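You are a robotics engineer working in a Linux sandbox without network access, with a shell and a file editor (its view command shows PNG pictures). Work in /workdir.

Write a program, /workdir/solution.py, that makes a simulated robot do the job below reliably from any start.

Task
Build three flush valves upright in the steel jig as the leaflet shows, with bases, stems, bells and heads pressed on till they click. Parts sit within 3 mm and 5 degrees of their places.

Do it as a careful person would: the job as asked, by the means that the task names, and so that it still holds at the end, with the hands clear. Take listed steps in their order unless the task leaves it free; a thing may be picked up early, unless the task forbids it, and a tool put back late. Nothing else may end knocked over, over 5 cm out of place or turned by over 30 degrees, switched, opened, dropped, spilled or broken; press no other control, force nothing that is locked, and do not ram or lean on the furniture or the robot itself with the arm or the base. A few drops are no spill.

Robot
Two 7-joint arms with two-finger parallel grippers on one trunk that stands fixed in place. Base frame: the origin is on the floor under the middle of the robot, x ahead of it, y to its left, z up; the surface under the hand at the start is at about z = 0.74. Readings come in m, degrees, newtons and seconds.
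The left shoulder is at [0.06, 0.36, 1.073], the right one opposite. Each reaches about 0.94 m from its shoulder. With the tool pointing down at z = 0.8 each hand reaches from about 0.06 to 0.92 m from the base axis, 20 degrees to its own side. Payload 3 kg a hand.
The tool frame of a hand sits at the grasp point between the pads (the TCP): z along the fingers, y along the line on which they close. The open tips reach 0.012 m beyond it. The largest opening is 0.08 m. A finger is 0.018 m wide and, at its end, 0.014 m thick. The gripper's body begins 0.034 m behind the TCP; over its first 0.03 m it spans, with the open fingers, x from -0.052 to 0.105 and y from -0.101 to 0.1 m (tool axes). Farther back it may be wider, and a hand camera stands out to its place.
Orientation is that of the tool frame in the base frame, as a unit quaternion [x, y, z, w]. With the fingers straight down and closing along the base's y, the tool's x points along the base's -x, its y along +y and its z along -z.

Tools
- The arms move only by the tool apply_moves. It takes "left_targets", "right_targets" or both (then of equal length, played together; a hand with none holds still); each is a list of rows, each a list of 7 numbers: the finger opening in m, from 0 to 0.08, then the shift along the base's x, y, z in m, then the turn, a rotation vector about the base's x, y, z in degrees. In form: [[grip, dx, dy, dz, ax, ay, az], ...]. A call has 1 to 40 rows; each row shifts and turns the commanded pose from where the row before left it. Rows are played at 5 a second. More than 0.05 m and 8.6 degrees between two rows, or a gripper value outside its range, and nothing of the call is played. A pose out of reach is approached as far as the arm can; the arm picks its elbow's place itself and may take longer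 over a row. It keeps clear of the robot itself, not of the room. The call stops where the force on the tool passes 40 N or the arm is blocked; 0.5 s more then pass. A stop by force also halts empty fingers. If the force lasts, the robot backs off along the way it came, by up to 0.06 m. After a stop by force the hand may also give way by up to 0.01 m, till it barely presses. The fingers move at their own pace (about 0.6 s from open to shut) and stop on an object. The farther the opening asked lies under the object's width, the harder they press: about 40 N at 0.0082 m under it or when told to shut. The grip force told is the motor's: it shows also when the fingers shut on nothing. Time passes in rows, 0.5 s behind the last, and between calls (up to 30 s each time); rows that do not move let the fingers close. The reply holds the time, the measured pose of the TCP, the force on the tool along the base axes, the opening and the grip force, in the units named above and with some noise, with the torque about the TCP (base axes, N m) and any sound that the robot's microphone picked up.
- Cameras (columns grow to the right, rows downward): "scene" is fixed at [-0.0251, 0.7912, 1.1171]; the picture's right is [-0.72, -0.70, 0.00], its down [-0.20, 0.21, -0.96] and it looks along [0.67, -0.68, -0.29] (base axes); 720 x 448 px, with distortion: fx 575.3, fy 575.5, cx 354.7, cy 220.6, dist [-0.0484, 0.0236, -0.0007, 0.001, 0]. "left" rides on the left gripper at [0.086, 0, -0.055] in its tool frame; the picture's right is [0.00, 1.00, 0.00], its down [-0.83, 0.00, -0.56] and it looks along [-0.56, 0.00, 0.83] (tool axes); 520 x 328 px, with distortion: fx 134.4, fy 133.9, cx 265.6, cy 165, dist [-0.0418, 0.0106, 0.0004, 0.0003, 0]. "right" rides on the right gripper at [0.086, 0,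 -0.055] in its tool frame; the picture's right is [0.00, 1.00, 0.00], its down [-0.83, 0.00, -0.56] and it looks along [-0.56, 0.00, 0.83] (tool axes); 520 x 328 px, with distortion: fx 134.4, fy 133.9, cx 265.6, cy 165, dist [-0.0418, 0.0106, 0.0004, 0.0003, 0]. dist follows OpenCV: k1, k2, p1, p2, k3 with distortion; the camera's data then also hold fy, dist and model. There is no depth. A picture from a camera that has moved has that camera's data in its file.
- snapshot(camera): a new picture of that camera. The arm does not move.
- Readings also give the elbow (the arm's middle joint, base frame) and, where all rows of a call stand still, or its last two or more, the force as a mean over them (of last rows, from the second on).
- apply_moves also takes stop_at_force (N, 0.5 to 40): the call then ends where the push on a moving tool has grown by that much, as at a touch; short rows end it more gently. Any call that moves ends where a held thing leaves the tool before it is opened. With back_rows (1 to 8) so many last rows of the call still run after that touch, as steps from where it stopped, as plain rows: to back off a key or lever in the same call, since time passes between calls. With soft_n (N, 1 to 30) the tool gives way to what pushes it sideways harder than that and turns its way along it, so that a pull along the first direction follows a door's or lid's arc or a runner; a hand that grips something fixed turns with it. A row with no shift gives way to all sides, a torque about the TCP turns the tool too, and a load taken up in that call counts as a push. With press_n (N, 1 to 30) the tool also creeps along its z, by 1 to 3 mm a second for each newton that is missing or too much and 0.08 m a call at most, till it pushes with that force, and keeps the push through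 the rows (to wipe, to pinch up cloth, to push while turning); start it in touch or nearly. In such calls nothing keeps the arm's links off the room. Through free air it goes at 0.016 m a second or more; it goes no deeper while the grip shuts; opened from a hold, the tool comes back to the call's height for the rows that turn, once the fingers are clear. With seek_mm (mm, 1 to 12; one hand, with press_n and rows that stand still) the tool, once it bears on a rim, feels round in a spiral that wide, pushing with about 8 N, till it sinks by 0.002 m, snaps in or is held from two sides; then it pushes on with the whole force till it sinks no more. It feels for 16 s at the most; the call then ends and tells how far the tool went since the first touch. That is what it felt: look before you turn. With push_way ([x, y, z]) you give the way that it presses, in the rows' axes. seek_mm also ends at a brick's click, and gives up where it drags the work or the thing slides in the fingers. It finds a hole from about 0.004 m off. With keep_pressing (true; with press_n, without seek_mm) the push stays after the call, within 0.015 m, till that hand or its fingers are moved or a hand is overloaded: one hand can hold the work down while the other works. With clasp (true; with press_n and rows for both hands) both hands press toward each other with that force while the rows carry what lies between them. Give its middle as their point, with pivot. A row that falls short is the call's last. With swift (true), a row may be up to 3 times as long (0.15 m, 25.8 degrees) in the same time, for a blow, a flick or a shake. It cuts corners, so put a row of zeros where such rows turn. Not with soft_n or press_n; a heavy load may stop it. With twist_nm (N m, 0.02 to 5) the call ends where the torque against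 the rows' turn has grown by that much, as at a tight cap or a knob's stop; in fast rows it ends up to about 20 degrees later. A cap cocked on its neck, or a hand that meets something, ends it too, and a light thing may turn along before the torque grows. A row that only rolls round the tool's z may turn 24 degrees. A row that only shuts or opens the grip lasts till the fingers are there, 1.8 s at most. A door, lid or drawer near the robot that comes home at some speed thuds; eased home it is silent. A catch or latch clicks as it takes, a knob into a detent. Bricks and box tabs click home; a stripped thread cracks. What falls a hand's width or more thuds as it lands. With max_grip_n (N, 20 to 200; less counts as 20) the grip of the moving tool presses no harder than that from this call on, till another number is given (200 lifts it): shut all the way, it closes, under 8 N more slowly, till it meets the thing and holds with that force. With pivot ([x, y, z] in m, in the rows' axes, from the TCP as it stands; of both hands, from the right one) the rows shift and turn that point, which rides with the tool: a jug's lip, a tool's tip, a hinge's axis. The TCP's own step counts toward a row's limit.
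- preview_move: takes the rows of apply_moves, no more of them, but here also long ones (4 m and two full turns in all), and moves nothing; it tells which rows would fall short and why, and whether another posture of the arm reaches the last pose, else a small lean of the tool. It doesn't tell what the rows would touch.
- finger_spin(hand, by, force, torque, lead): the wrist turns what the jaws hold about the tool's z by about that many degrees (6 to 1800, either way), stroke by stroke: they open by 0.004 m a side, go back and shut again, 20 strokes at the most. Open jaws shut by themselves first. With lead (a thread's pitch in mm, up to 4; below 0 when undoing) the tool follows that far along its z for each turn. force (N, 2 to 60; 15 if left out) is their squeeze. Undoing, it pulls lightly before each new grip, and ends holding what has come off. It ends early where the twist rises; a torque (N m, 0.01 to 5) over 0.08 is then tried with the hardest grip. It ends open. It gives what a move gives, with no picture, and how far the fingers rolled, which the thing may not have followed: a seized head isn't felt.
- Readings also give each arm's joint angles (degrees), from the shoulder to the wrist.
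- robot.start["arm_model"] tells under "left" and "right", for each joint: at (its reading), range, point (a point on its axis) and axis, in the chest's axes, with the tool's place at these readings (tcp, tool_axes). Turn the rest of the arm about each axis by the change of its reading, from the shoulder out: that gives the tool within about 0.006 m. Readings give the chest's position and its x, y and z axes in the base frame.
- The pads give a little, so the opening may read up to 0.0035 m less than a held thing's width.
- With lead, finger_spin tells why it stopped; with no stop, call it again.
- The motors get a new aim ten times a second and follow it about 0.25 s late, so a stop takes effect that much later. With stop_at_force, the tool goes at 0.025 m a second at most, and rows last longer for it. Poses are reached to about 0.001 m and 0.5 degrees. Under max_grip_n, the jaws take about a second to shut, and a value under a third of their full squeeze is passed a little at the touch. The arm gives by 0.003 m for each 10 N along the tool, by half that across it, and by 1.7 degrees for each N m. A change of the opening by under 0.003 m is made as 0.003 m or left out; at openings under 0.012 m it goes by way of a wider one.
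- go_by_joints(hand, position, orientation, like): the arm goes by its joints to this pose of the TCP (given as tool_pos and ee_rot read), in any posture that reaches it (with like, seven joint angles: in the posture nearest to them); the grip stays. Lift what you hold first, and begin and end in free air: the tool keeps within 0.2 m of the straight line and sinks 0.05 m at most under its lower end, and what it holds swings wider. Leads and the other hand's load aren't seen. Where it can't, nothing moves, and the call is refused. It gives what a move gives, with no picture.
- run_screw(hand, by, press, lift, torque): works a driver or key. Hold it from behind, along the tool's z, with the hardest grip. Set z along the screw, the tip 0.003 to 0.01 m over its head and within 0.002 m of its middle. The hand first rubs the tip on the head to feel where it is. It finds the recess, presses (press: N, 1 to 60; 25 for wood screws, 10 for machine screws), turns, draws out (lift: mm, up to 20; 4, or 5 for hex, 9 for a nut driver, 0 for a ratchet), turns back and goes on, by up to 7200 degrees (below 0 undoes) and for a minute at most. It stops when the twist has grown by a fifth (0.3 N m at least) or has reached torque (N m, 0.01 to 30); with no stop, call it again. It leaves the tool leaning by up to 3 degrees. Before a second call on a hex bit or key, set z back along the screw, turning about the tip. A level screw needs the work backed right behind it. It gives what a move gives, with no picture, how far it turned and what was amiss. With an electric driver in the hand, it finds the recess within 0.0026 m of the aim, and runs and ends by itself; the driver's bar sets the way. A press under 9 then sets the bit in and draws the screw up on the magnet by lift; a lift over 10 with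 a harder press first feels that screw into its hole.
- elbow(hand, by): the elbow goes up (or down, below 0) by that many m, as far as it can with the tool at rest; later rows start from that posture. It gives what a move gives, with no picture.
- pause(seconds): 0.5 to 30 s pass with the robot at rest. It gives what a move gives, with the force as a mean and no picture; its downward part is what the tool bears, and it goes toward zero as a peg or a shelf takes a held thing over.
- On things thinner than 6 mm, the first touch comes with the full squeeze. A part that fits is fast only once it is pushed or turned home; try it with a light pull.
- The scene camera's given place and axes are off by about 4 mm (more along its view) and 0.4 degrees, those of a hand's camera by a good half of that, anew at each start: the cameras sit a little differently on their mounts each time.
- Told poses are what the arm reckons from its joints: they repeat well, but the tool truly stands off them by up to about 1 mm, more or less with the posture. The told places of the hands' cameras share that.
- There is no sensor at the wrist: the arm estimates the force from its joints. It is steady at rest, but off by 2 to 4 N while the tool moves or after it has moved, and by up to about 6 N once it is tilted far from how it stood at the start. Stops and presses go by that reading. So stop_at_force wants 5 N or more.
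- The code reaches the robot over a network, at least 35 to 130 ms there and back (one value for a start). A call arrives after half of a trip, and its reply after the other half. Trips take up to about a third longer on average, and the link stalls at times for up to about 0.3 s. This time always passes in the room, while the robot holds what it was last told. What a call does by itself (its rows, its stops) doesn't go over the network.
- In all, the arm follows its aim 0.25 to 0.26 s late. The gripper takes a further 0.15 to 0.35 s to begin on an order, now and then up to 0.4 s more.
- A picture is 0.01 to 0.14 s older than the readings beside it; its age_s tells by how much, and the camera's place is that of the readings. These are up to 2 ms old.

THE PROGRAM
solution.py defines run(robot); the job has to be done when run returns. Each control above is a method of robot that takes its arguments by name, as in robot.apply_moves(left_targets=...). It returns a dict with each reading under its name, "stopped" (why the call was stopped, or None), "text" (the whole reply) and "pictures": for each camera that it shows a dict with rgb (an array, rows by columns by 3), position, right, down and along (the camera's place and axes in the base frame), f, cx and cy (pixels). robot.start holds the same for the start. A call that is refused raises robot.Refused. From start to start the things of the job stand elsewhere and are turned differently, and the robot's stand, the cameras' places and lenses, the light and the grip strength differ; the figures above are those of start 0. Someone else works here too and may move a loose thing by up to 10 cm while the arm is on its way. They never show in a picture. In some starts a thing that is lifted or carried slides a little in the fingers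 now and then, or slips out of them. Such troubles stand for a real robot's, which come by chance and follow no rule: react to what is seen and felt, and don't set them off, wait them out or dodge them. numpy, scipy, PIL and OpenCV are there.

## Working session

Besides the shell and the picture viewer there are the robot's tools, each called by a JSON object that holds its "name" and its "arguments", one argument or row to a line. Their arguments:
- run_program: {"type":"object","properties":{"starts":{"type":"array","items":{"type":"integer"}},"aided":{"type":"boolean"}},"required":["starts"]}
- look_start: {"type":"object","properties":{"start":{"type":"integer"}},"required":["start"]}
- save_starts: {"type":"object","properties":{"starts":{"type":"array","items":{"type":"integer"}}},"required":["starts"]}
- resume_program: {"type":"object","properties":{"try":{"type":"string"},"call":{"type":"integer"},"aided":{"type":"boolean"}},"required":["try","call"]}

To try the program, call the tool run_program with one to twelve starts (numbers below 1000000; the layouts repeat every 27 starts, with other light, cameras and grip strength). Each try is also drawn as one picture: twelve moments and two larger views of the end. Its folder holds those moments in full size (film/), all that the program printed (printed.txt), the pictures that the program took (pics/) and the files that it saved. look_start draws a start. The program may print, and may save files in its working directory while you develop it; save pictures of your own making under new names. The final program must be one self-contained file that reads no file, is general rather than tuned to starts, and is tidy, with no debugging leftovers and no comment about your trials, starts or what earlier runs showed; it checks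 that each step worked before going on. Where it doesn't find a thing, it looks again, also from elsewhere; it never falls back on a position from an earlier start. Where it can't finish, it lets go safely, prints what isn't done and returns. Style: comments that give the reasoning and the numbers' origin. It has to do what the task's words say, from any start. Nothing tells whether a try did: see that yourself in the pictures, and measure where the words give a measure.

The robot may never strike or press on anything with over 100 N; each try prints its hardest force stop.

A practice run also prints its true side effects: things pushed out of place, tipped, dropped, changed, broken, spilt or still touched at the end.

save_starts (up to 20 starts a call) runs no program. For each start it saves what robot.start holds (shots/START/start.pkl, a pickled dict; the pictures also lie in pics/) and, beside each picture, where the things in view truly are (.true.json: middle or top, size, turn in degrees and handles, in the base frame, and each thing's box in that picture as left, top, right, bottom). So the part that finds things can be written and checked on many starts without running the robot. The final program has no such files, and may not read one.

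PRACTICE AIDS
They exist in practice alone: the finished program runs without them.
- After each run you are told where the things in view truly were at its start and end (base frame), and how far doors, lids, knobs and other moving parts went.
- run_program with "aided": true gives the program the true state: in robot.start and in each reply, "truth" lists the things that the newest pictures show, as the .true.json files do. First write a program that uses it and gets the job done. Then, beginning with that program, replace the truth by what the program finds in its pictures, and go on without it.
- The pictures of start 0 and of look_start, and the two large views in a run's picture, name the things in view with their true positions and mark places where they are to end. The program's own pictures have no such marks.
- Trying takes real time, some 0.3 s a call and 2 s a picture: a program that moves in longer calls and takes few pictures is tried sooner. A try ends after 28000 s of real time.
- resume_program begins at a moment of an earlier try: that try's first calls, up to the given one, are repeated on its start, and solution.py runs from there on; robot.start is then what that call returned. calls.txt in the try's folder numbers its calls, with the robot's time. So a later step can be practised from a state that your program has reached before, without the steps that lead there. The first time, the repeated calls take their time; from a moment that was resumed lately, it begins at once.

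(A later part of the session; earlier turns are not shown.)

{"name": "run_program", "arguments": {
  "starts": [224,228,229,232,235,236,237,238,239,240,241,242],
  "aided": true
}}

```text
start 224: the program ran to its end; ended at 1228 s after 835 calls; force stops 0; side effects: none; picture: runs/048_start224/film.png
truly, at the start (base frame, m): outlet washer middle [0.417, 0.377, 0.759], turned -90.0 degrees; disc seal middle [0.519, 0.377, 0.76], turned -90.0 degrees; outlet washer middle [0.417, 0.28, 0.759], turned -90.0 degrees; disc seal middle [0.519, 0.28, 0.76], turned -90.0 degrees; outlet washer middle [0.417, 0.183, 0.759], turned -90.0 degrees; disc seal middle [0.519, 0.183, 0.76], turned -90.0 degrees; outlet base middle [0.625, 0.377, 0.787], turned -90.0 degrees; overflow stem middle [0.631, -0.263, 0.866], turned -90.0 degrees; valve bell middle [0.415, -0.128, 0.776], turned -179.0 degrees; lifting head middle [0.356, -0.244, 0.76], turned -129.0 degrees; outlet base middle [0.625, 0.28, 0.787], turned -65.0 degrees; overflow stem middle [0.698, -0.358, 0.763], turned 30.0 degrees; valve bell middle [0.551, -0.383, 0.782], turned -85.0 degrees; lifting head middle [0.409, -0.366, 0.76], turned -90.0 degrees; outlet base middle [0.625, 0.183, 0.787], turned -40.0 degrees; overflow stem middle [0.645, -0.504, 0.768], turned -68.0 degrees
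truly, at the end (base frame, m): disc seal middle [0.54, -0.04, 0.812], turned 170.0 degrees; disc seal middle [0.538, 0.069, 0.812], turned -159.0 degrees; disc seal middle [0.539, -0.149, 0.812], turned -86.0 degrees; outlet base middle [0.54, -0.15, 0.797], turned -150.0 degrees; overflow stem middle [0.539, 0.069, 0.928], turned -101.0 degrees; valve bell middle [0.54, 0.069, 0.89], turned 57.0 degrees; lifting head middle [0.54, 0.053, 1.034], turned -88.0 degrees; outlet base middle [0.54, -0.039, 0.797], turned -125.0 degrees; overflow stem middle [0.54, -0.04, 0.928], turned -39.0 degrees; valve bell middle [0.54, -0.039, 0.89], turned -122.0 degrees; lifting head middle [0.54, -0.166, 1.034], turned -89.0 degrees; outlet base middle [0.54, 0.069, 0.797], turned -60.0 degrees; overflow stem middle [0.54, -0.149, 0.928], turned -39.0 degrees; valve bell middle [0.54, -0.15, 0.89], turned -105.0 degrees; lifting head middle [0.54, -0.056, 1.034], turned -90.0 degrees
Not this time: the seal slipped out of the fingers.
All three valves are built.

start 228: the program ran to its end; ended at 1137 s after 830 calls; force stops 0; side effects: none; picture: runs/048_start228/film.png
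truly, at the start (base frame, m): outlet washer middle [0.513, 0.428, 0.759], turned -89.0 degrees; disc seal middle [0.615, 0.429, 0.76], turned -89.0 degrees; outlet washer middle [0.514, 0.331, 0.759], turned -89.0 degrees; disc seal middle [0.616, 0.332, 0.76], turned -89.0 degrees; outlet washer middle [0.515, 0.234, 0.759], turned -89.0 degrees; disc seal middle [0.617, 0.235, 0.76], turned -89.0 degrees; outlet base middle [0.721, 0.43, 0.787], turned -89.0 degrees; overflow stem middle [0.741, -0.226, 0.866], turned -89.0 degrees; valve bell middle [0.473, -0.048, 0.776], turned 140.0 degrees; lifting head middle [0.461, -0.26, 0.76], turned -119.0 degrees; outlet base middle [0.722, 0.333, 0.787], turned -64.0 degrees; overflow stem middle [0.839, -0.283, 0.765], turned 88.0 degrees; valve bell middle [0.63, -0.325, 0.805], turned -49.0 degrees; lifting head middle [0.52, -0.333, 0.76], turned -89.0 degrees; outlet base middle [0.723, 0.236, 0.787], turned -39.0 degrees; overflow stem middle [0.6, -0.539, 0.764], turned 143.0 degrees
truly, at the end (base frame, m): disc seal middle [0.641, 0.119, 0.812], turned -140.0 degrees; disc seal middle [0.64, 0.01, 0.812], turned -67.0 degrees; disc seal middle [0.641, -0.1, 0.812], turned -111.0 degrees; outlet base middle [0.641, -0.1, 0.797], turned -110.0 degrees; overflow stem middle [0.641, 0.119, 0.928], turned -81.0 degrees; valve bell middle [0.64, 0.12, 0.89], turned 48.0 degrees; lifting head middle [0.641, 0.103, 1.034], turned -90.0 degrees; outlet base middle [0.64, 0.011, 0.797], turned -84.0 degrees; overflow stem middle [0.64, 0.01, 0.928], turned -32.0 degrees; valve bell middle [0.64, 0.011, 0.89], turned -10.0 degrees; lifting head middle [0.64, -0.006, 1.034], turned -90.0 degrees; outlet base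 middle [0.64, 0.12, 0.797], turned -39.0 degrees; overflow stem middle [0.641, -0.1, 0.928], turned -19.0 degrees; valve bell middle [0.641, -0.1, 0.89], turned -169.0 degrees; lifting head middle [0.641, -0.116, 1.034], turned -90.0 degrees
Not this time: the washer slipped out of the fingers.
Not this time: the washer slipped out of the fingers.
All three valves are built.

start 229: the program did not end by itself; ended at 772 s after 558 calls; force stops 0; side effects: fv stem3 is still touched; picture: runs/048_start229/film.png
truly, at the start (base frame, m): outlet washer middle [0.567, 0.427, 0.759], turned -90.0 degrees; disc seal middle [0.669, 0.427, 0.76], turned -90.0 degrees; outlet washer middle [0.567, 0.33, 0.759], turned -90.0 degrees; disc seal middle [0.669, 0.33, 0.76], turned -90.0 degrees; outlet washer middle [0.567, 0.233, 0.759], turned -90.0 degrees; disc seal middle [0.669, 0.233, 0.76], turned -90.0 degrees; outlet base middle [0.775, 0.427, 0.787], turned -90.0 degrees; overflow stem middle [0.781, -0.213, 0.866], turned -90.0 degrees; valve bell middle [0.669, -0.213, 0.805], turned -90.0 degrees; lifting head middle [0.543, -0.092, 0.754], turned -106.0 degrees; outlet base middle [0.775, 0.33, 0.787], turned -65.0 degrees; overflow stem middle [0.864, -0.304, 0.765], turned 155.0 degrees; valve bell middle [0.669, -0.31, 0.805], turned -50.0 degrees; lifting head middle [0.548, -0.33, 0.76], turned -51.0 degrees; outlet base middle [0.775, 0.233, 0.787], turned -40.0 degrees; overflow stem middle [0.981, -0.424, 0.764], turned 121.0 degrees
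truly, at the end (base frame, m): disc seal middle [0.69, 0.12, 0.812], turned -150.0 degrees; disc seal middle [0.69, -0.1, 0.812], turned -110.0 degrees; disc seal middle [0.69, 0.01, 0.812], turned -90.0 degrees; outlet base middle [0.69, 0.011, 0.797], turned -120.0 degrees; overflow stem middle [0.69, 0.12, 0.928], turned -90.0 degrees; valve bell middle [0.669, -0.213, 0.805], turned -90.0 degrees; lifting head middle [0.543, -0.092, 0.754], turned -106.0 degrees; outlet base middle [0.69, -0.099, 0.797], turned -86.0 degrees; overflow stem middle [0.69, 0.01, 0.928], turned -99.0 degrees; valve bell middle [0.669, -0.31, 0.805], turned -50.0 degrees; lifting head middle [0.548, -0.33, 0.76], turned -51.0 degrees; outlet base middle [0.69, 0.121, 0.797], turned -1.0 degrees; overflow stem middle [0.689, -0.099, 0.986], turned 171.0 degrees; valve bell middle [0.683, -0.485, 0.776], turned -55.0 degrees; lifting head middle [0.521, -0.536, 0.754], turned 16.0 degrees; flush valve jig middle [0.69, 0.01, 0.77], turned -90.0 degrees
Not this time: the stem lies otherwise than planned for.

start 232: the program ran to its end; ended at 1388 s after 954 calls; force stops 0; side effects: none; picture: runs/048_start232/film.png
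truly, at the start (base frame, m): outlet washer middle [0.417, 0.377, 0.759], turned -90.0 degrees; disc seal middle [0.519, 0.377, 0.76], turned -90.0 degrees; outlet washer middle [0.417, 0.28, 0.759], turned -90.0 degrees; disc seal middle [0.519, 0.28, 0.76], turned -90.0 degrees; outlet washer middle [0.417, 0.183, 0.759], turned -90.0 degrees; disc seal middle [0.519, 0.183, 0.76], turned -90.0 degrees; outlet base middle [0.625, 0.377, 0.787], turned -90.0 degrees; overflow stem middle [0.631, -0.263, 0.866], turned -90.0 degrees; valve bell middle [0.519, -0.263, 0.805], turned -90.0 degrees; lifting head middle [0.357, -0.235, 0.76], turned 154.0 degrees; outlet base middle [0.625, 0.28, 0.787], turned -65.0 degrees; overflow stem middle [0.706, -0.342, 0.765], turned 166.0 degrees; valve bell middle [0.519, -0.36, 0.805], turned -50.0 degrees; lifting head middle [0.38, -0.356, 0.76], turned 56.0 degrees; outlet base middle [0.625, 0.183, 0.787], turned -40.0 degrees; overflow stem middle [0.68, -0.485, 0.763], turned -156.0 degrees
truly, at the end (base frame, m): outlet washer middle [0.541, 0.071, 0.801], turned -120.0 degrees; disc seal middle [0.541, 0.071, 0.812], turned -143.0 degrees; outlet washer middle [0.54, -0.04, 0.801], turned -129.0 degrees; disc seal middle [0.54, -0.039, 0.812], turned -149.0 degrees; outlet washer middle [0.54, -0.15, 0.801], turned -120.0 degrees; disc seal middle [0.54, -0.151, 0.812], turned -68.0 degrees; outlet base middle [0.54, -0.15, 0.797], turned -150.0 degrees; overflow stem middle [0.541, 0.071, 0.928], turned -100.0 degrees; valve bell middle [0.54, -0.15, 0.89], turned -92.0 degrees; lifting head middle [0.541, 0.055, 1.034], turned -91.0 degrees; outlet base middle [0.54, -0.04, 0.797], turned -129.0 degrees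; overflow stem middle [0.54, -0.151, 0.928], turned -59.0 degrees; valve bell middle [0.54, -0.04, 0.89], turned -180.0 degrees; lifting head middle [0.54, -0.167, 1.034], turned -91.0 degrees; outlet base middle [0.541, 0.071, 0.797], turned -99.0 degrees; overflow stem middle [0.54, -0.039, 0.928], turned -93.0 degrees
Not this time: the seal did not come between the fingers.
Not this time: the stem slipped out of the fingers.
Not this time: the stem lies otherwise than planned for.
Not this time: the bell slipped out of the fingers.
Not this time: the head slipped out of the fingers.
Not this time: the head is not where it was.
All three valves are built.

start 235: the program ran to its end; ended at 1227 s after 849 calls; force stops 0; side effects: none; picture: runs/048_start235/film.png
truly, at the start (base frame, m): outlet washer middle [0.567, 0.477, 0.759], turned -90.0 degrees; disc seal middle [0.669, 0.477, 0.76], turned -90.0 degrees; outlet washer middle [0.567, 0.38, 0.759], turned -90.0 degrees; disc seal middle [0.669, 0.38, 0.76], turned -90.0 degrees; outlet washer middle [0.567, 0.283, 0.759], turned -90.0 degrees; disc seal middle [0.669, 0.283, 0.76], turned -90.0 degrees; outlet base middle [0.775, 0.477, 0.787], turned -90.0 degrees; overflow stem middle [0.867, -0.202, 0.764], turned 102.0 degrees; valve bell middle [0.669, -0.163, 0.805], turned -90.0 degrees; lifting head middle [0.515, -0.009, 0.754], turned 78.0 degrees; outlet base middle [0.775, 0.38, 0.787], turned -65.0 degrees; overflow stem middle [0.808, -0.301, 0.764], turned -67.0 degrees; valve bell middle [0.669, -0.26, 0.805], turned -50.0 degrees; lifting head middle [0.487, -0.251, 0.756], turned 105.0 degrees; outlet base middle [0.775, 0.283, 0.787], turned -40.0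 degrees; overflow stem middle [0.837, -0.414, 0.764], turned -86.0 degrees
truly, at the end (base frame, m): outlet washer middle [0.69, 0.06, 0.801], turned -100.0 degrees; disc seal middle [0.691, 0.169, 0.812], turned -112.0 degrees; outlet washer middle [0.69, -0.051, 0.801], turned -169.0 degrees; disc seal middle [0.689, 0.06, 0.812], turned -160.0 degrees; outlet washer middle [0.69, 0.169, 0.801], turned -50.0 degrees; disc seal middle [0.689, -0.051, 0.812], turned -129.0 degrees; outlet base middle [0.69, 0.06, 0.797], turned -120.0 degrees; overflow stem middle [0.689, 0.06, 0.928], turned -70.0 degrees; valve bell middle [0.69, -0.051, 0.89], turned -80.0 degrees; lifting head middle [0.691, 0.153, 1.034], turned -91.0 degrees; outlet base middle [0.69, -0.051, 0.797], turned -84.0 degrees; overflow stem middle [0.691, 0.169, 0.928], turned 67.0 degrees; valve bell middle [0.69, 0.06, 0.89], turned -130.0 degrees; lifting head middle [0.689, -0.067, 1.034], turned -92.0 degrees; outlet base middle [0.69, 0.169, 0.797], turned -50.0 degrees; overflow stem middle [0.689, -0.051, 0.928], turned 177.0 degrees
Not this time: the head is not where it was.
All three valves are built.

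start 236: the program ran to its end; ended at 1260 s after 841 calls; force stops 0; side effects: none; picture: runs/048_start236/film.png
truly, at the start (base frame, m): outlet washer middle [0.467, 0.277, 0.759], turned -90.0 degrees; disc seal middle [0.569, 0.277, 0.76], turned -90.0 degrees; outlet washer middle [0.467, 0.18, 0.759], turned -90.0 degrees; disc seal middle [0.569, 0.18, 0.76], turned -90.0 degrees; outlet washer middle [0.467, 0.083, 0.759], turned -90.0 degrees; disc seal middle [0.569, 0.083, 0.76], turned -90.0 degrees; outlet base middle [0.675, 0.277, 0.787], turned -90.0 degrees; overflow stem middle [0.681, -0.363, 0.866], turned -90.0 degrees; valve bell middle [0.437, -0.236, 0.776], turned -132.0 degrees; lifting head middle [0.516, -0.36, 0.76], turned 25.0 degrees; outlet base middle [0.675, 0.18, 0.787], turned -65.0 degrees; overflow stem middle [0.842, -0.445, 0.764], turned -93.0 degrees; valve bell middle [0.638, -0.5, 0.805], turned 40.0 degrees; lifting head middle [0.459, -0.466, 0.76], turned -90.0 degrees; outlet base middle [0.675, 0.083, 0.787], turned -40.0 degrees; overflow stem middle [0.822, -0.596, 0.764], turned 85.0 degrees
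truly, at the end (base frame, m): disc seal middle [0.59, -0.032, 0.812], turned -131.0 degrees; outlet washer middle [0.591, -0.25, 0.801], turned -178.0 degrees; disc seal middle [0.59, -0.138, 0.812], turned -60.0 degrees; outlet washer middle [0.59, -0.031, 0.801], turned -140.0 degrees; disc seal middle [0.59, -0.251, 0.812], turned -130.0 degrees; outlet base middle [0.59, -0.031, 0.797], turned -129.0 degrees; overflow stem middle [0.59, -0.032, 0.928], turned -50.0 degrees; valve bell middle [0.59, -0.031, 0.89], turned 9.0 degrees; lifting head middle [0.59, -0.267, 1.034], turned -90.0 degrees; outlet base middle [0.59, -0.139, 0.797], turned -107.0 degrees; overflow stem middle [0.59, -0.138, 0.928], turned 139.0 degrees; valve bell middle [0.59, -0.139, 0.89], turned -71.0 degrees; lifting head middle [0.59, -0.048, 1.034], turned -90.0 degrees; outlet base middle [0.591, -0.25, 0.797], turned -120.0 degrees; overflow stem middle [0.59, -0.251, 0.928], turned 153.0 degrees; valve bell middle [0.591, -0.25, 0.89], turned 53.0 degrees
Not this time: the bell is not where it was.
All three valves are built.

start 237: the program ran to its end; ended at 1117 s after 808 calls; force stops 0; side effects: none; picture: runs/048_start237/film.png
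truly, at the start (base frame, m): outlet washer middle [0.467, 0.327, 0.759], turned -90.0 degrees; disc seal middle [0.569, 0.327, 0.76], turned -90.0 degrees; outlet washer middle [0.467, 0.23, 0.759], turned -90.0 degrees; disc seal middle [0.569, 0.23, 0.76], turned -90.0 degrees; outlet washer middle [0.467, 0.133, 0.759], turned -90.0 degrees; disc seal middle [0.569, 0.133, 0.76], turned -90.0 degrees; outlet base middle [0.675, 0.327, 0.787], turned -90.0 degrees; overflow stem middle [0.681, -0.313, 0.866], turned -90.0 degrees; valve bell middle [0.443, -0.259, 0.779], turned -116.0 degrees; lifting head middle [0.455, -0.139, 0.754], turned 130.0 degrees; outlet base middle [0.675, 0.23, 0.787], turned -65.0 degrees; overflow stem middle [0.758, -0.382, 0.765], turned -167.0 degrees; valve bell middle [0.522, -0.408, 0.782], turned 83.0 degrees; lifting head middle [0.405, -0.397, 0.76], turned 158.0 degrees; outlet base middle [0.675, 0.133, 0.787], turned -40.0 degrees; overflow stem middle [0.681, -0.507, 0.866], turned -90.0 degrees
truly, at the end (base frame, m): disc seal middle [0.591, 0.019, 0.812], turned -120.0 degrees; disc seal middle [0.589, -0.09, 0.812], turned -80.0 degrees; outlet washer middle [0.59, 0.02, 0.801], turned -130.0 degrees; outlet base middle [0.591, -0.2, 0.797], turned 180.0 degrees; overflow stem middle [0.589, -0.09, 0.928], turned -79.0 degrees; valve bell middle [0.59, 0.02, 0.89], turned 81.0 degrees; lifting head middle [0.589, -0.106, 1.034], turned -91.0 degrees; outlet base middle [0.59, -0.09, 0.797], turned -85.0 degrees; overflow stem middle [0.591, -0.199, 0.928], turned -79.0 degrees; valve bell middle [0.591, -0.2, 0.89], turned -86.0 degrees; lifting head middle [0.591, -0.216, 1.034], turned -90.0 degrees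; outlet base middle [0.59, 0.02, 0.797], turned -101.0 degrees; overflow stem middle [0.591, 0.019, 0.928], turned -18.0 degrees; valve bell middle [0.59, -0.09, 0.89], turned 122.0 degrees; lifting head middle [0.591, 0.003, 1.034], turned -90.0 degrees
All three valves are built.

start 238: the program ran to its end; ended at 1099 s after 771 calls; force stops 0; side effects: none; picture: runs/048_start238/film.png
truly, at the start (base frame, m): outlet washer middle [0.517, 0.477, 0.759], turned -90.0 degrees; disc seal middle [0.619, 0.477, 0.76], turned -90.0 degrees; outlet washer middle [0.517, 0.38, 0.759], turned -90.0 degrees; disc seal middle [0.619, 0.38, 0.76], turned -90.0 degrees; outlet washer middle [0.517, 0.283, 0.759], turned -90.0 degrees; disc seal middle [0.619, 0.283, 0.76], turned -90.0 degrees; outlet base middle [0.725, 0.477, 0.787], turned -90.0 degrees; overflow stem middle [0.731, -0.163, 0.866], turned -90.0 degrees; valve bell middle [0.619, -0.163, 0.805], turned -90.0 degrees; lifting head middle [0.462, -0.19, 0.76], turned -173.0 degrees; outlet base middle [0.725, 0.38, 0.787], turned -65.0 degrees; overflow stem middle [0.768, -0.233, 0.764], turned 85.0 degrees; valve bell middle [0.619, -0.26, 0.805], turned -50.0 degrees; lifting head middle [0.454, -0.256, 0.761], turned 53.0 degrees; outlet base middle [0.725, 0.283, 0.787], turned -40.0 degrees; overflow stem middle [0.724, -0.465, 0.818], turned 47.0 degrees
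truly, at the end (base frame, m): outlet washer middle [0.64, -0.05, 0.801], turned -158.0 degrees; disc seal middle [0.639, -0.049, 0.812], turned 151.0 degrees; disc seal middle [0.639, 0.169, 0.812], turned -102.0 degrees; disc seal middle [0.64, 0.061, 0.812], turned -81.0 degrees; outlet base middle [0.64, -0.05, 0.797], turned 150.0 degrees; overflow stem middle [0.639, 0.169, 0.928], turned -112.0 degrees; valve bell middle [0.64, -0.05, 0.89], turned -80.0 degrees; lifting head middle [0.639, 0.153, 1.034], turned -90.0 degrees; outlet base middle [0.64, 0.061, 0.797], turned -85.0 degrees; overflow stem middle [0.64, -0.049, 0.928], turned -59.0 degrees; valve bell middle [0.64, 0.061, 0.89], turned -130.0 degrees; lifting head middle [0.641, -0.066, 1.034], turned -88.0 degrees; outlet base middle [0.639, 0.17, 0.797], turned -49.0 degrees; overflow stem middle [0.64, 0.061, 0.928], turned 108.0 degrees; valve bell middle [0.639, 0.17, 0.89], turned -150.0 degrees; lifting head middle [0.64, 0.045, 1.034], turned -90.0 degrees
All three valves are built.

start 239: the program ran to its end; ended at 1618 s after 983 calls; force stops 0; side effects: none; picture: runs/048_start239/film.png
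truly, at the start (base frame, m): outlet washer middle [0.617, 0.377, 0.759], turned -90.0 degrees; disc seal middle [0.719, 0.377, 0.76], turned -90.0 degrees; outlet washer middle [0.617, 0.28, 0.759], turned -90.0 degrees; disc seal middle [0.719, 0.28, 0.76], turned -90.0 degrees; outlet washer middle [0.617, 0.183, 0.759], turned -90.0 degrees; disc seal middle [0.719, 0.183, 0.76], turned -90.0 degrees; outlet base middle [0.825, 0.377, 0.787], turned -90.0 degrees; overflow stem middle [0.831, -0.263, 0.866], turned -90.0 degrees; valve bell middle [0.719, -0.263, 0.805], turned -90.0 degrees; lifting head middle [0.598, -0.104, 0.754], turned -58.0 degrees; outlet base middle [0.825, 0.28, 0.787], turned -65.0 degrees; overflow stem middle [0.98, -0.279, 0.848], turned 92.0 degrees; valve bell middle [0.719, -0.36, 0.805], turned -50.0 degrees; lifting head middle [0.609, -0.366, 0.76], turned -90.0 degrees; outlet base middle [0.825, 0.183, 0.787], turned -40.0 degrees; overflow stem middle [0.875, -0.514, 0.763], turned -60.0 degrees
truly, at the end (base frame, m): disc seal middle [0.741, 0.068, 0.812], turned -101.0 degrees; disc seal middle [0.739, -0.04, 0.812], turned -163.0 degrees; disc seal middle [0.74, -0.149, 0.812], turned 10.0 degrees; outlet base middle [0.741, -0.149, 0.797], turned -100.0 degrees; overflow stem middle [0.74, 0.069, 0.928], turned -91.0 degrees; valve bell middle [0.666, -0.272, 0.805], turned -90.0 degrees; lifting head middle [0.74, 0.053, 1.034], turned -90.0 degrees; outlet base middle [0.74, -0.039, 0.797], turned -74.0 degrees; overflow stem middle [0.98, -0.279, 0.848], turned 92.0 degrees; valve bell middle [0.74, -0.039, 0.89], turned -49.0 degrees; lifting head middle [0.739, -0.056, 1.034], turned -90.0 degrees;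 outlet base middle [0.74, 0.069, 0.797], turned -100.0 degrees; overflow stem middle [0.739, -0.039, 0.928], turned -110.0 degrees; valve bell middle [0.74, 0.069, 0.89], turned 149.0 degrees; lifting head middle [0.552, -0.391, 0.76], turned -118.0 degrees
Not this time: the bell is not where it was.
Valve 3 from the left lacks its stem, bell, head.

start 240: the program ran to its end; ended at 1311 s after 935 calls; force stops 0; side effects: none; picture: runs/048_start240/film.png
truly, at the start (base frame, m): outlet washer middle [0.567, 0.327, 0.759], turned -90.0 degrees; disc seal middle [0.669, 0.327, 0.76], turned -90.0 degrees; outlet washer middle [0.567, 0.23, 0.759], turned -90.0 degrees; disc seal middle [0.669, 0.23, 0.76], turned -90.0 degrees; outlet washer middle [0.567, 0.133, 0.759], turned -90.0 degrees; disc seal middle [0.669, 0.133, 0.76], turned -90.0 degrees; outlet base middle [0.775, 0.327, 0.787], turned -90.0 degrees; overflow stem middle [0.781, -0.313, 0.866], turned -90.0 degrees; valve bell middle [0.669, -0.313, 0.805], turned -90.0 degrees; lifting head middle [0.561, -0.177, 0.754], turned -68.0 degrees; outlet base middle [0.775, 0.23, 0.787], turned -65.0 degrees; overflow stem middle [0.951, -0.499, 0.764], turned 62.0 degrees; valve bell middle [0.669, -0.41, 0.805], turned -50.0 degrees; lifting head middle [0.559, -0.416, 0.76], turned -90.0 degrees; outlet base middle [0.775, 0.133, 0.787], turned -40.0 degrees; overflow stem middle [0.781, -0.56, 0.764], turned -107.0 degrees
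truly, at the end (base frame, m): outlet washer middle [0.69, 0.021, 0.801], turned -149.0 degrees; disc seal middle [0.691, -0.088, 0.812], turned -99.0 degrees; outlet washer middle [0.69, -0.089, 0.801], turned -89.0 degrees; disc seal middle [0.689, 0.021, 0.812], turned -120.0 degrees; outlet washer middle [0.69, -0.201, 0.801], turned -109.0 degrees; disc seal middle [0.691, -0.201, 0.812], turned -128.0 degrees; outlet base middle [0.69, -0.089, 0.797], turned -108.0 degrees; overflow stem middle [0.689, 0.021, 0.928], turned -130.0 degrees; valve bell middle [0.69, -0.201, 0.89], turned -104.0 degrees; lifting head middle [0.691, -0.217, 1.034], turned -90.0 degrees; outlet base middle [0.69, 0.021, 0.797], turned -35.0 degrees; overflow stem middle [0.691, -0.201, 0.928], turned -136.0 degrees; valve bell middle [0.69, -0.089, 0.89], turned -123.0 degrees; lifting head middle [0.69, 0.005, 1.034], turned -90.0 degrees; outlet base middle [0.69, -0.201, 0.797], turned -85.0 degrees; overflow stem middle [0.691, -0.088, 0.928], turned -113.0 degrees
Not this time: the bell slipped out of the fingers.
Not this time: the bell is not where it was.
All three valves are built.

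start 241: the program did not end by itself; ended at 573 s after 421 calls; force stops 0; side effects: fv stem2 is still touched; picture: runs/048_start241/film.png
truly, at the start (base frame, m): outlet washer middle [0.517, 0.427, 0.759], turned -90.0 degrees; disc seal middle [0.619, 0.427, 0.76], turned -90.0 degrees; outlet washer middle [0.517, 0.33, 0.759], turned -90.0 degrees; disc seal middle [0.619, 0.33, 0.76], turned -90.0 degrees; outlet washer middle [0.517, 0.233, 0.759], turned -90.0 degrees; disc seal middle [0.619, 0.233, 0.76], turned -90.0 degrees; outlet base middle [0.725, 0.427, 0.787], turned -90.0 degrees; overflow stem middle [0.802, -0.321, 0.765], turned 171.0 degrees; valve bell middle [0.462, -0.151, 0.779], turned -144.0 degrees; lifting head middle [0.455, -0.032, 0.754], turned 147.0 degrees; outlet base middle [0.725, 0.33, 0.787], turned -65.0 degrees; overflow stem middle [0.731, -0.31, 0.866], turned -90.0 degrees; valve bell middle [0.619, -0.31, 0.805], turned -50.0 degrees; lifting head middle [0.445, -0.336, 0.758], turned -64.0 degrees; outlet base middle [0.725, 0.233, 0.787], turned -40.0 degrees; overflow stem middle [0.729, -0.506, 0.851], turned -17.0 degrees
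truly, at the end (base frame, m): disc seal middle [0.639, 0.12, 0.812], turned -140.0 degrees; outlet washer middle [0.641, -0.099, 0.801], turned 170.0 degrees; disc seal middle [0.639, 0.011, 0.812], turned -70.0 degrees; outlet washer middle [0.64, 0.011, 0.801], turned -114.0 degrees; disc seal middle [0.641, -0.1, 0.812], turned -100.0 degrees; outlet base middle [0.64, 0.011, 0.797], turned -80.0 degrees; overflow stem middle [0.802, -0.321, 0.765], turned 171.0 degrees; valve bell middle [0.462, -0.151, 0.779], turned -144.0 degrees; lifting head middle [0.455, -0.032, 0.754], turned 147.0 degrees; outlet base middle [0.641, -0.099, 0.797], turned -145.0 degrees; overflow stem middle [0.638, 0.12, 0.986], turned -70.0 degrees; valve bell middle [0.619, -0.31, 0.805], turned -50.0 degrees; lifting head middle [0.445, -0.336, 0.758], turned -64.0 degrees; outlet base middle [0.639, 0.12, 0.797], turned -40.0 degrees; overflow stem middle [0.73, -0.506, 0.851], turned -17.0 degrees; valve bell middle [0.59, -0.478, 0.779], turned -107.0 degrees

start 242: the program ran to its end; ended at 1567 s after 989 calls; force stops 0; side effects: none; picture: runs/048_start242/film.png
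truly, at the start (base frame, m): outlet washer middle [0.577, 0.437, 0.759], turned -91.0 degrees; disc seal middle [0.679, 0.435, 0.76], turned -91.0 degrees; outlet washer middle [0.575, 0.34, 0.759], turned -91.0 degrees; disc seal middle [0.677, 0.338, 0.76], turned -91.0 degrees; outlet washer middle [0.574, 0.243, 0.759], turned -91.0 degrees; disc seal middle [0.676, 0.241, 0.76], turned -91.0 degrees; outlet base middle [0.864, 0.497, 0.774], turned -70.0 degrees; overflow stem middle [0.934, -0.323, 0.763], turned -14.0 degrees; valve bell middle [0.571, -0.06, 0.776], turned 3.0 degrees; lifting head middle [0.538, -0.215, 0.76], turned 121.0 degrees; outlet base middle [0.783, 0.336, 0.787], turned -66.0 degrees; overflow stem middle [0.927, -0.293, 0.784], turned -54.0 degrees; valve bell middle [0.669, -0.31, 0.805], turned -50.0 degrees; lifting head middle [0.559, -0.316, 0.76], turned -90.0 degrees; outlet base middle [0.782, 0.239, 0.787], turned -41.0 degrees; overflow stem middle [0.781, -0.407, 0.866], turned -90.0 degrees
truly, at the end (base frame, m): outlet washer middle [0.69, 0.12, 0.801], turned -112.0 degrees; disc seal middle [0.689, 0.12, 0.812], turned -159.0 degrees; outlet washer middle [0.69, -0.1, 0.801], turned -162.0 degrees; disc seal middle [0.69, 0.011, 0.812], turned -141.0 degrees; outlet washer middle [0.69, 0.011, 0.801], turned -74.0 degrees; disc seal middle [0.691, -0.1, 0.812], turned -69.0 degrees; outlet base middle [0.69, 0.12, 0.797], turned 153.0 degrees; overflow stem middle [0.691, -0.1, 0.928], turned 122.0 degrees; valve bell middle [0.69, 0.12, 0.89], turned 106.0 degrees; lifting head middle [0.691, -0.005, 1.034], turned -90.0 degrees; outlet base middle [0.69, -0.1, 0.797], turned -57.0 degrees; overflow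 stem middle [0.69, 0.011, 0.928], turned -24.0 degrees; valve bell middle [0.69, 0.011, 0.89], turned 10.0 degrees; lifting head middle [0.689, 0.104, 1.034], turned -91.0 degrees; outlet base middle [0.69, 0.011, 0.797], turned -51.0 degrees; overflow stem middle [0.689, 0.12, 0.928], turned -58.0 degrees
Not this time: the head is not where it was.
All three valves are built.
```

```bash
cd /workdir; ps aux --sort=-rss | head -8; tail -5 v/mem.txt; sort -k2 -n v/mem.txt | tail -5; ls runs | tail -14
```

```text
USER       PID %CPU %MEM    VSZ   RSS TTY      STAT START   TIME COMMAND
root         1  0.3  0.3  67336 14468 ?        S<Ll Dec29   5:36 /process_api --firecracker-init --addr 0.0.0.0:2024 --max-ws-buffer-size 32768 --block-local-connections --log-vsock-port 5002 --control-vsock-port 5001 --listen-vsock-port 2024 --tcp-readiness-only --auth-required
agent    23208  0.0  0.1   7112  4188 ?        R    22:03   0:00 ps aux --sort=-rss
agent      435  0.0  0.0   6224  3488 ?        Ss   Dec29   0:00 bash /dev/fd/3
agent    23204  0.0  0.0   6224  3480 ?        S    22:03   0:00 bash /dev/fd/3
agent    23199  0.0  0.0   7696  3468 ?        S    22:03   0:00 sleep 20
agent    23209  0.0  0.0   7696  3200 ?        S    22:03   0:00 head -8
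22:01:45 367 0 14 14 3
22:02:05 370 0 14 14 3
22:02:25 362 0 14 14 3
22:02:45 363 0 14 14 3
22:03:05 364 0 14 14 3
21:22:18 3182 0 303 283 283
21:22:38 3253 0 310 284 283
21:22:58 3316 0 311 310 299
21:23:18 3402 0 325 323 311
21:34:20 3970 0 949 241 240
047_start195
047_start196
048_start224
048_start228
048_start229
048_start232
048_start235
048_start236
048_start237
048_start238
048_start239
048_start240
048_start241
048_start242
```

```bash
cd /workdir; for s in 229 241; do echo == $s; ls runs/048_start$s | head -30 | tr '\n' ' '; echo; tail -8 runs/048_start$s/log.txt | cut -c1-220; echo -- printed; tail -5 runs/048_start$s/printed.txt | cut -c1-220; tail -3 runs/048_start$s/calls.txt | cut -c1-220; done
```

```text
== 229
calls.txt d001_seen.jpg d002_seen.jpg d003_held.jpg d004_held.jpg d005_held.jpg d006_inspect.jpg d007_seen.jpg d008_seen.jpg d009_held.jpg d010_held.jpg d011_held.jpg d012_inspect.jpg d013_seen.jpg d014_seen.jpg d015_held.jpg d016_held.jpg d017_held.jpg d018_inspect.jpg d019_seen.jpg d020_seen.jpg d021_held.jpg d022_held.jpg d023_held.jpg d024_seen.jpg d025_seen.jpg d026_held.jpg d027_held.jpg d028_held.jpg d029_seen.jpg 
735 touch stem [ 0.1 -0.8 -0.8] F [ 0.3 -1.1 -1. ] STOP
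740 placed #70 stem sup 0.59/98 [ 4.4 -4.8  0.1  0.2  0.1  1.9] err[ 0.6 -0.2 -0.3]/96
740 plan ----- stem right h73 p59 cost 0.9  [ 614.6 -629.2  763.7] call 534 real 1138 s
746 seen #71 stem sup 0.70 0.70/105 [-0.8 -0.7  0.   0.   0.   0.1] err[-0.3 -0.8 -0.3]/96 
750 seen #72 stem sup 0.71 0.63/94 [-1.  -0.8  0.1 -0.   0.   0.1] err[-0.5 -0.9 -0.2]/96 
753 seen #73 stem sup 0.72 0.67/85 [-0.9 -0.7  0.2 -0.   0.   0.1] err[-0.4 -0.8 -0.1]/96 
761 grip gap 52.8 38.0 [-0.5  0.3  0.   0.   0.1  0.2] [-2.5  3.2  1.3]
765 held #74 stem sup 0.44/58 [-0.4  0.   0.  -0.  -0.1  0. ] err[ 0.1 -1.   0.4]/96 0.48@4 
-- printed
Not this time: the stem lies otherwise than planned for.
556 768.2 s go_by_joints
557 770.5 s go_by_joints
558 772.0 s go_by_joints
== 241
calls.txt d001_seen.jpg d002_seen.jpg d003_held.jpg d004_held.jpg d005_held.jpg d006_inspect.jpg d007_seen.jpg d008_seen.jpg d009_held.jpg d010_held.jpg d011_held.jpg d012_inspect.jpg d013_seen.jpg d014_seen.jpg d015_held.jpg d016_held.jpg d017_held.jpg d018_inspect.jpg d019_seen.jpg d020_seen.jpg d021_held.jpg d022_held.jpg d023_held.jpg d024_seen.jpg d025_seen.jpg d026_held.jpg d027_held.jpg d028_held.jpg d029_seen.jpg 
526 above seal [-0.1  0.  39.8] F [ 0.6 -0.8  0.5] 
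528 touch seal [ 0.1 -0.3 31.6] F [ 0.3 -0.5  2.2] STOP
539 inspect #51 seal sup 0.63/55 [-1.5  1.1  1.6] tilt 0.0 err[-1.4 -0.4  1.6]/0
539 plan ----- stem right h214 p0 cost 0.9  [ 730.6 -310.3  865.4] call 400 real 817 s
554 seen #52 stem sup 0.65 0.65/124 [ 0.2 -0.1 -0.  -0.  -0.   0. ] err[-0.2 -0.3 -0.6]/0 
557 seen #53 stem sup 0.69 0.68/124 [ 0.1 -0.1 -0.  -0.  -0.   0. ] err[-0.3 -0.4 -0.6]/0 
565 grip gap 23.7 31.6 [-0.   0.   0.4 -0.1 -0.2 -0.3] [2.4 1.3 1.3]
569 held #54 stem sup 0.57/103 [ 0.   0.3 -1.   0.1 -0.   0. ] err[-0.8 -0.6 -0. ]/0 L 0.57@2 0.57@2 
-- printed
419 569.3 s snapshot
420 570.6 s go_by_joints
421 572.9 s go_by_joints
```

```bash
cd /workdir; pkill -f 'mem.txt' ; awk 'NR%3==0 || $4>450' v/mem.txt | head -70; ps aux | grep -c sleep; grep -n "def post" -A70 src/n_scene.py
```

```text
21:19:57 1117 0 213 194 192
21:20:57 2483 0 282 281 278
21:21:57 2924 0 283 282 281
21:22:58 3316 0 311 310 299
21:23:58 3152 0 287 282 282
21:24:59 2967 0 287 286 280
21:25:59 2941 0 287 286 280
21:26:59 2915 0 287 286 280
21:27:59 2898 0 287 286 280
21:28:59 2943 0 287 286 280
21:29:59 2951 0 287 286 280
21:30:59 2951 0 287 286 280
21:31:59 2946 0 287 287 280
21:32:59 2939 0 287 287 280
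21:34:00 3000 0 291 289 284
21:34:20 3970 0 949 241 240
21:36:23 2782 0 261 259 257
21:37:23 2884 0 265 263 261
21:38:23 2864 0 265 263 261
21:39:23 2911 0 264 263 261
21:40:23 2611 0 264 261 255
21:41:23 2715 0 264 263 256
21:42:23 2605 0 264 263 256
21:43:23 2606 0 264 264 256
21:44:23 2627 0 264 264 256
21:45:24 2627 0 264 264 256
21:46:24 2689 0 264 264 257
21:47:24 2634 0 264 264 257
21:48:24 2650 0 270 264 264
21:49:24 2253 0 270 264 264
21:50:24 2026 0 270 264 257
21:51:24 1543 0 270 257 256
21:52:24 1287 0 270 257 252
21:53:24 1036 0 270 252 231
21:54:24 824 0 270 231 16
21:55:24 834 0 270 231 16
21:56:25 787 0 270 231 16
21:57:25 572 0 231 15 14
21:58:25 378 0 14 14 4
21:59:25 383 0 14 14 3
22:00:25 358 0 14 14 3
22:01:25 371 0 14 14 3
22:02:25 362 0 14 14 3
22:03:25 361 0 14 14 3
2
117:    def post(self, holder, seat):
118-        """Send the idle arm to watch a part go to its seat. The holder's own camera lies in the plane of its pads,
119-        so a slide in that plane shows best along the line on which they close."""
120-        arm, part = next(arm for arm in self.arms if arm is not holder), holder.part
121-        yaw, dip, distance, roll = np.reshape(np.meshgrid(np.arange(0, 360, 15), (10, 25, 40), (0.2, 0.25, 0.3), (-90, 90)), (4, -1))
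122-        sights = turn(Z, yaw) @ turn(Y, 90 + dip) @ turn(Z, roll)
123-        eyes = pos(part.pose) + 0.03 * Z - distance[:, None] * axis(sights)
124-        poses = pose(eyes, sights @ turn(X, -14)) @ inv(CAMERA)             # tipped, to have the part clear of the fingers
125-        points = carry(part.pose, part.shape.dots[::19])
126-        hidden = np.any([thing.hides(np.tile(points, (len(eyes), 1)), np.repeat(eyes, len(points), 0))
127-                         for thing in self.world.things + [holder.hand]], 0).reshape(len(eyes), -1).mean(1)
128-        cost = 2 * hidden - np.abs(axis(sights) @ axis(holder.pose, 1)) + 3 * distance + 0.1 * best_postures(arm, self.world, poses)[1]
129-        holder.body = np.vstack([holder.body - [0, 0, down, 0] for down in np.linspace(0, part.pose[2, 3] - seat[2, 3], 6)])
130-        arm.reach(self.world, poses[np.argsort(cost)])
131-        note("post", arm, holder)
132-
133-    # ------------------------------------------------------------ finding
134-
135-    def find_jig(self):
136-        pictures = self.robot.start["pictures"]
137-        views = [View(pictures[arm.side], arm.mount, arm.gap) for arm in self.arms] + [View(pictures["scene"], Mount(3, 0.4))]
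138-        for arm in self.arms:
139-            arm.line(shifted(arm.pose, (1.12 - pos(arm.pose)[2]) * Z))
140-        for enough, x, y in ((0.42, 0.55, -0.05), (0.38, 0.7, -0.15), (0.34, 0.7, 0.15), (0.3, 0.45, 0.1)):
141-            jig = find_furniture(JIG, (0.64, -0.04), 0.2, [0], views)
142-            if jig.support > enough:
143-                return jig
144-            views += self.look_around(np.array([x, y, TABLE]), 0.05, 1.06)
145-        raise Trouble("the jig is nowhere to be seen")
146-
147-    def survey(self):
148-        """Find the jig, the furniture and all parts, and learn how the hands' cameras sit."""
149-        world, views = self.world, {}
150-        world.floor = 1.01                      # nothing is known yet: stay above the leaflet and a standing stem
151-        self.jig = self.find_jig()
152-        middle = pos(self.jig.pose)
153-        world.things.append(self.jig)
154-        world.wall = middle[0] + 0.46
155-        for arm in self.arms:
156-            views[arm] = list(self.looks(arm, [(middle + [x, y, 0], yaw) for x, y, yaw in SURVEY[arm.side]], 1.05))
157-            arm.mount.align(views[arm], arm.pads)
158-            fit([self.jig], views[arm], (), (6, 4, 3), STANDING, [arm.mount])
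159-            for shape, at in FURNITURE[arm.side]:
160-                world.things.append(find_furniture(shape, middle[:2] + at, 0.05, [-4, 0, 4], nearest(views[arm], middle + [*at, 0], 5), world.things))
161-            spots = self.spots(middle + [0.1, 0.35 * arm.sign, 0], 0.45)
162-            for kind in (BASE, SEAL, WASHER) if arm.side == "left" else (BELL, STEM, HEAD):
163-                for part in find_parts(kind, 3, spots, views[arm], world.things):
164-                    self.add(part)
165-            self.follow_up(next(t for t in world.things if t.shape is FURNITURE[arm.side][0][0]), views[arm])
166-            arm.mount.clarity = np.median([0.6] + [part.support for part in self.loose[-9:]])
167-        world.things.append(Thing(CLOTH, next(t.pose for t in world.things if t.shape is TRAY)))
168-        world.floor = TABLE
169-        for arm in self.arms[::-1]:
170-            views[arm] += self.looks(arm, [(middle + 0.02 * arm.sign * Y, yaw * arm.sign) for yaw in (-90, 10, 60)], 0.91)
171-        fit([self.jig] + self.loose, sum(views.values(), []), world.things, (4, 3, 2, 2),
172-            [STANDING] + [at_rest(part) for part in self.loose], [arm.mount for arm in self.arms], 2)
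173-        for part in [part for part in self.loose if part.support < 0.37]:        # false or moved: it is to be sought from nearer
174-            self.remove(part)
175-
176-    def perches(self, kind, socket):
177-        """Rough poses of a part that was let go over a socket."""
178-        tilts = np.array([np.eye(3)] + [turn(way, 12) for way in (X, -X, Y, -Y)])
179-        spins = turn(Z, np.arange(0, 1 if kind.round else 360, 15))
180-        heights = np.outer(np.arange(0, SEATS[kind].drop + SEATS[kind].fit + 0.004, 0.004), Z)
181-        return self.seat(kind, socket) @ pose(heights[:, None, None], tilts[:, None] @ spins).reshape(-1, 4, 4)
182-
183-    def sightings(self, kind, count, point, half, views):
184-        """Parts that the pictures show within `half` of a point: on the bench, on other things or over a seat. The likeliest first."""
185-        spots, known = self.spots(point, half, margin=0.02), self.world.things
186-        found = find_parts(kind, count, spots, views, known)
187-        for beneath in known, [thing for thing in known if not isinstance(thing.shape, Kind)]:         # it may have got under a part's flange
```

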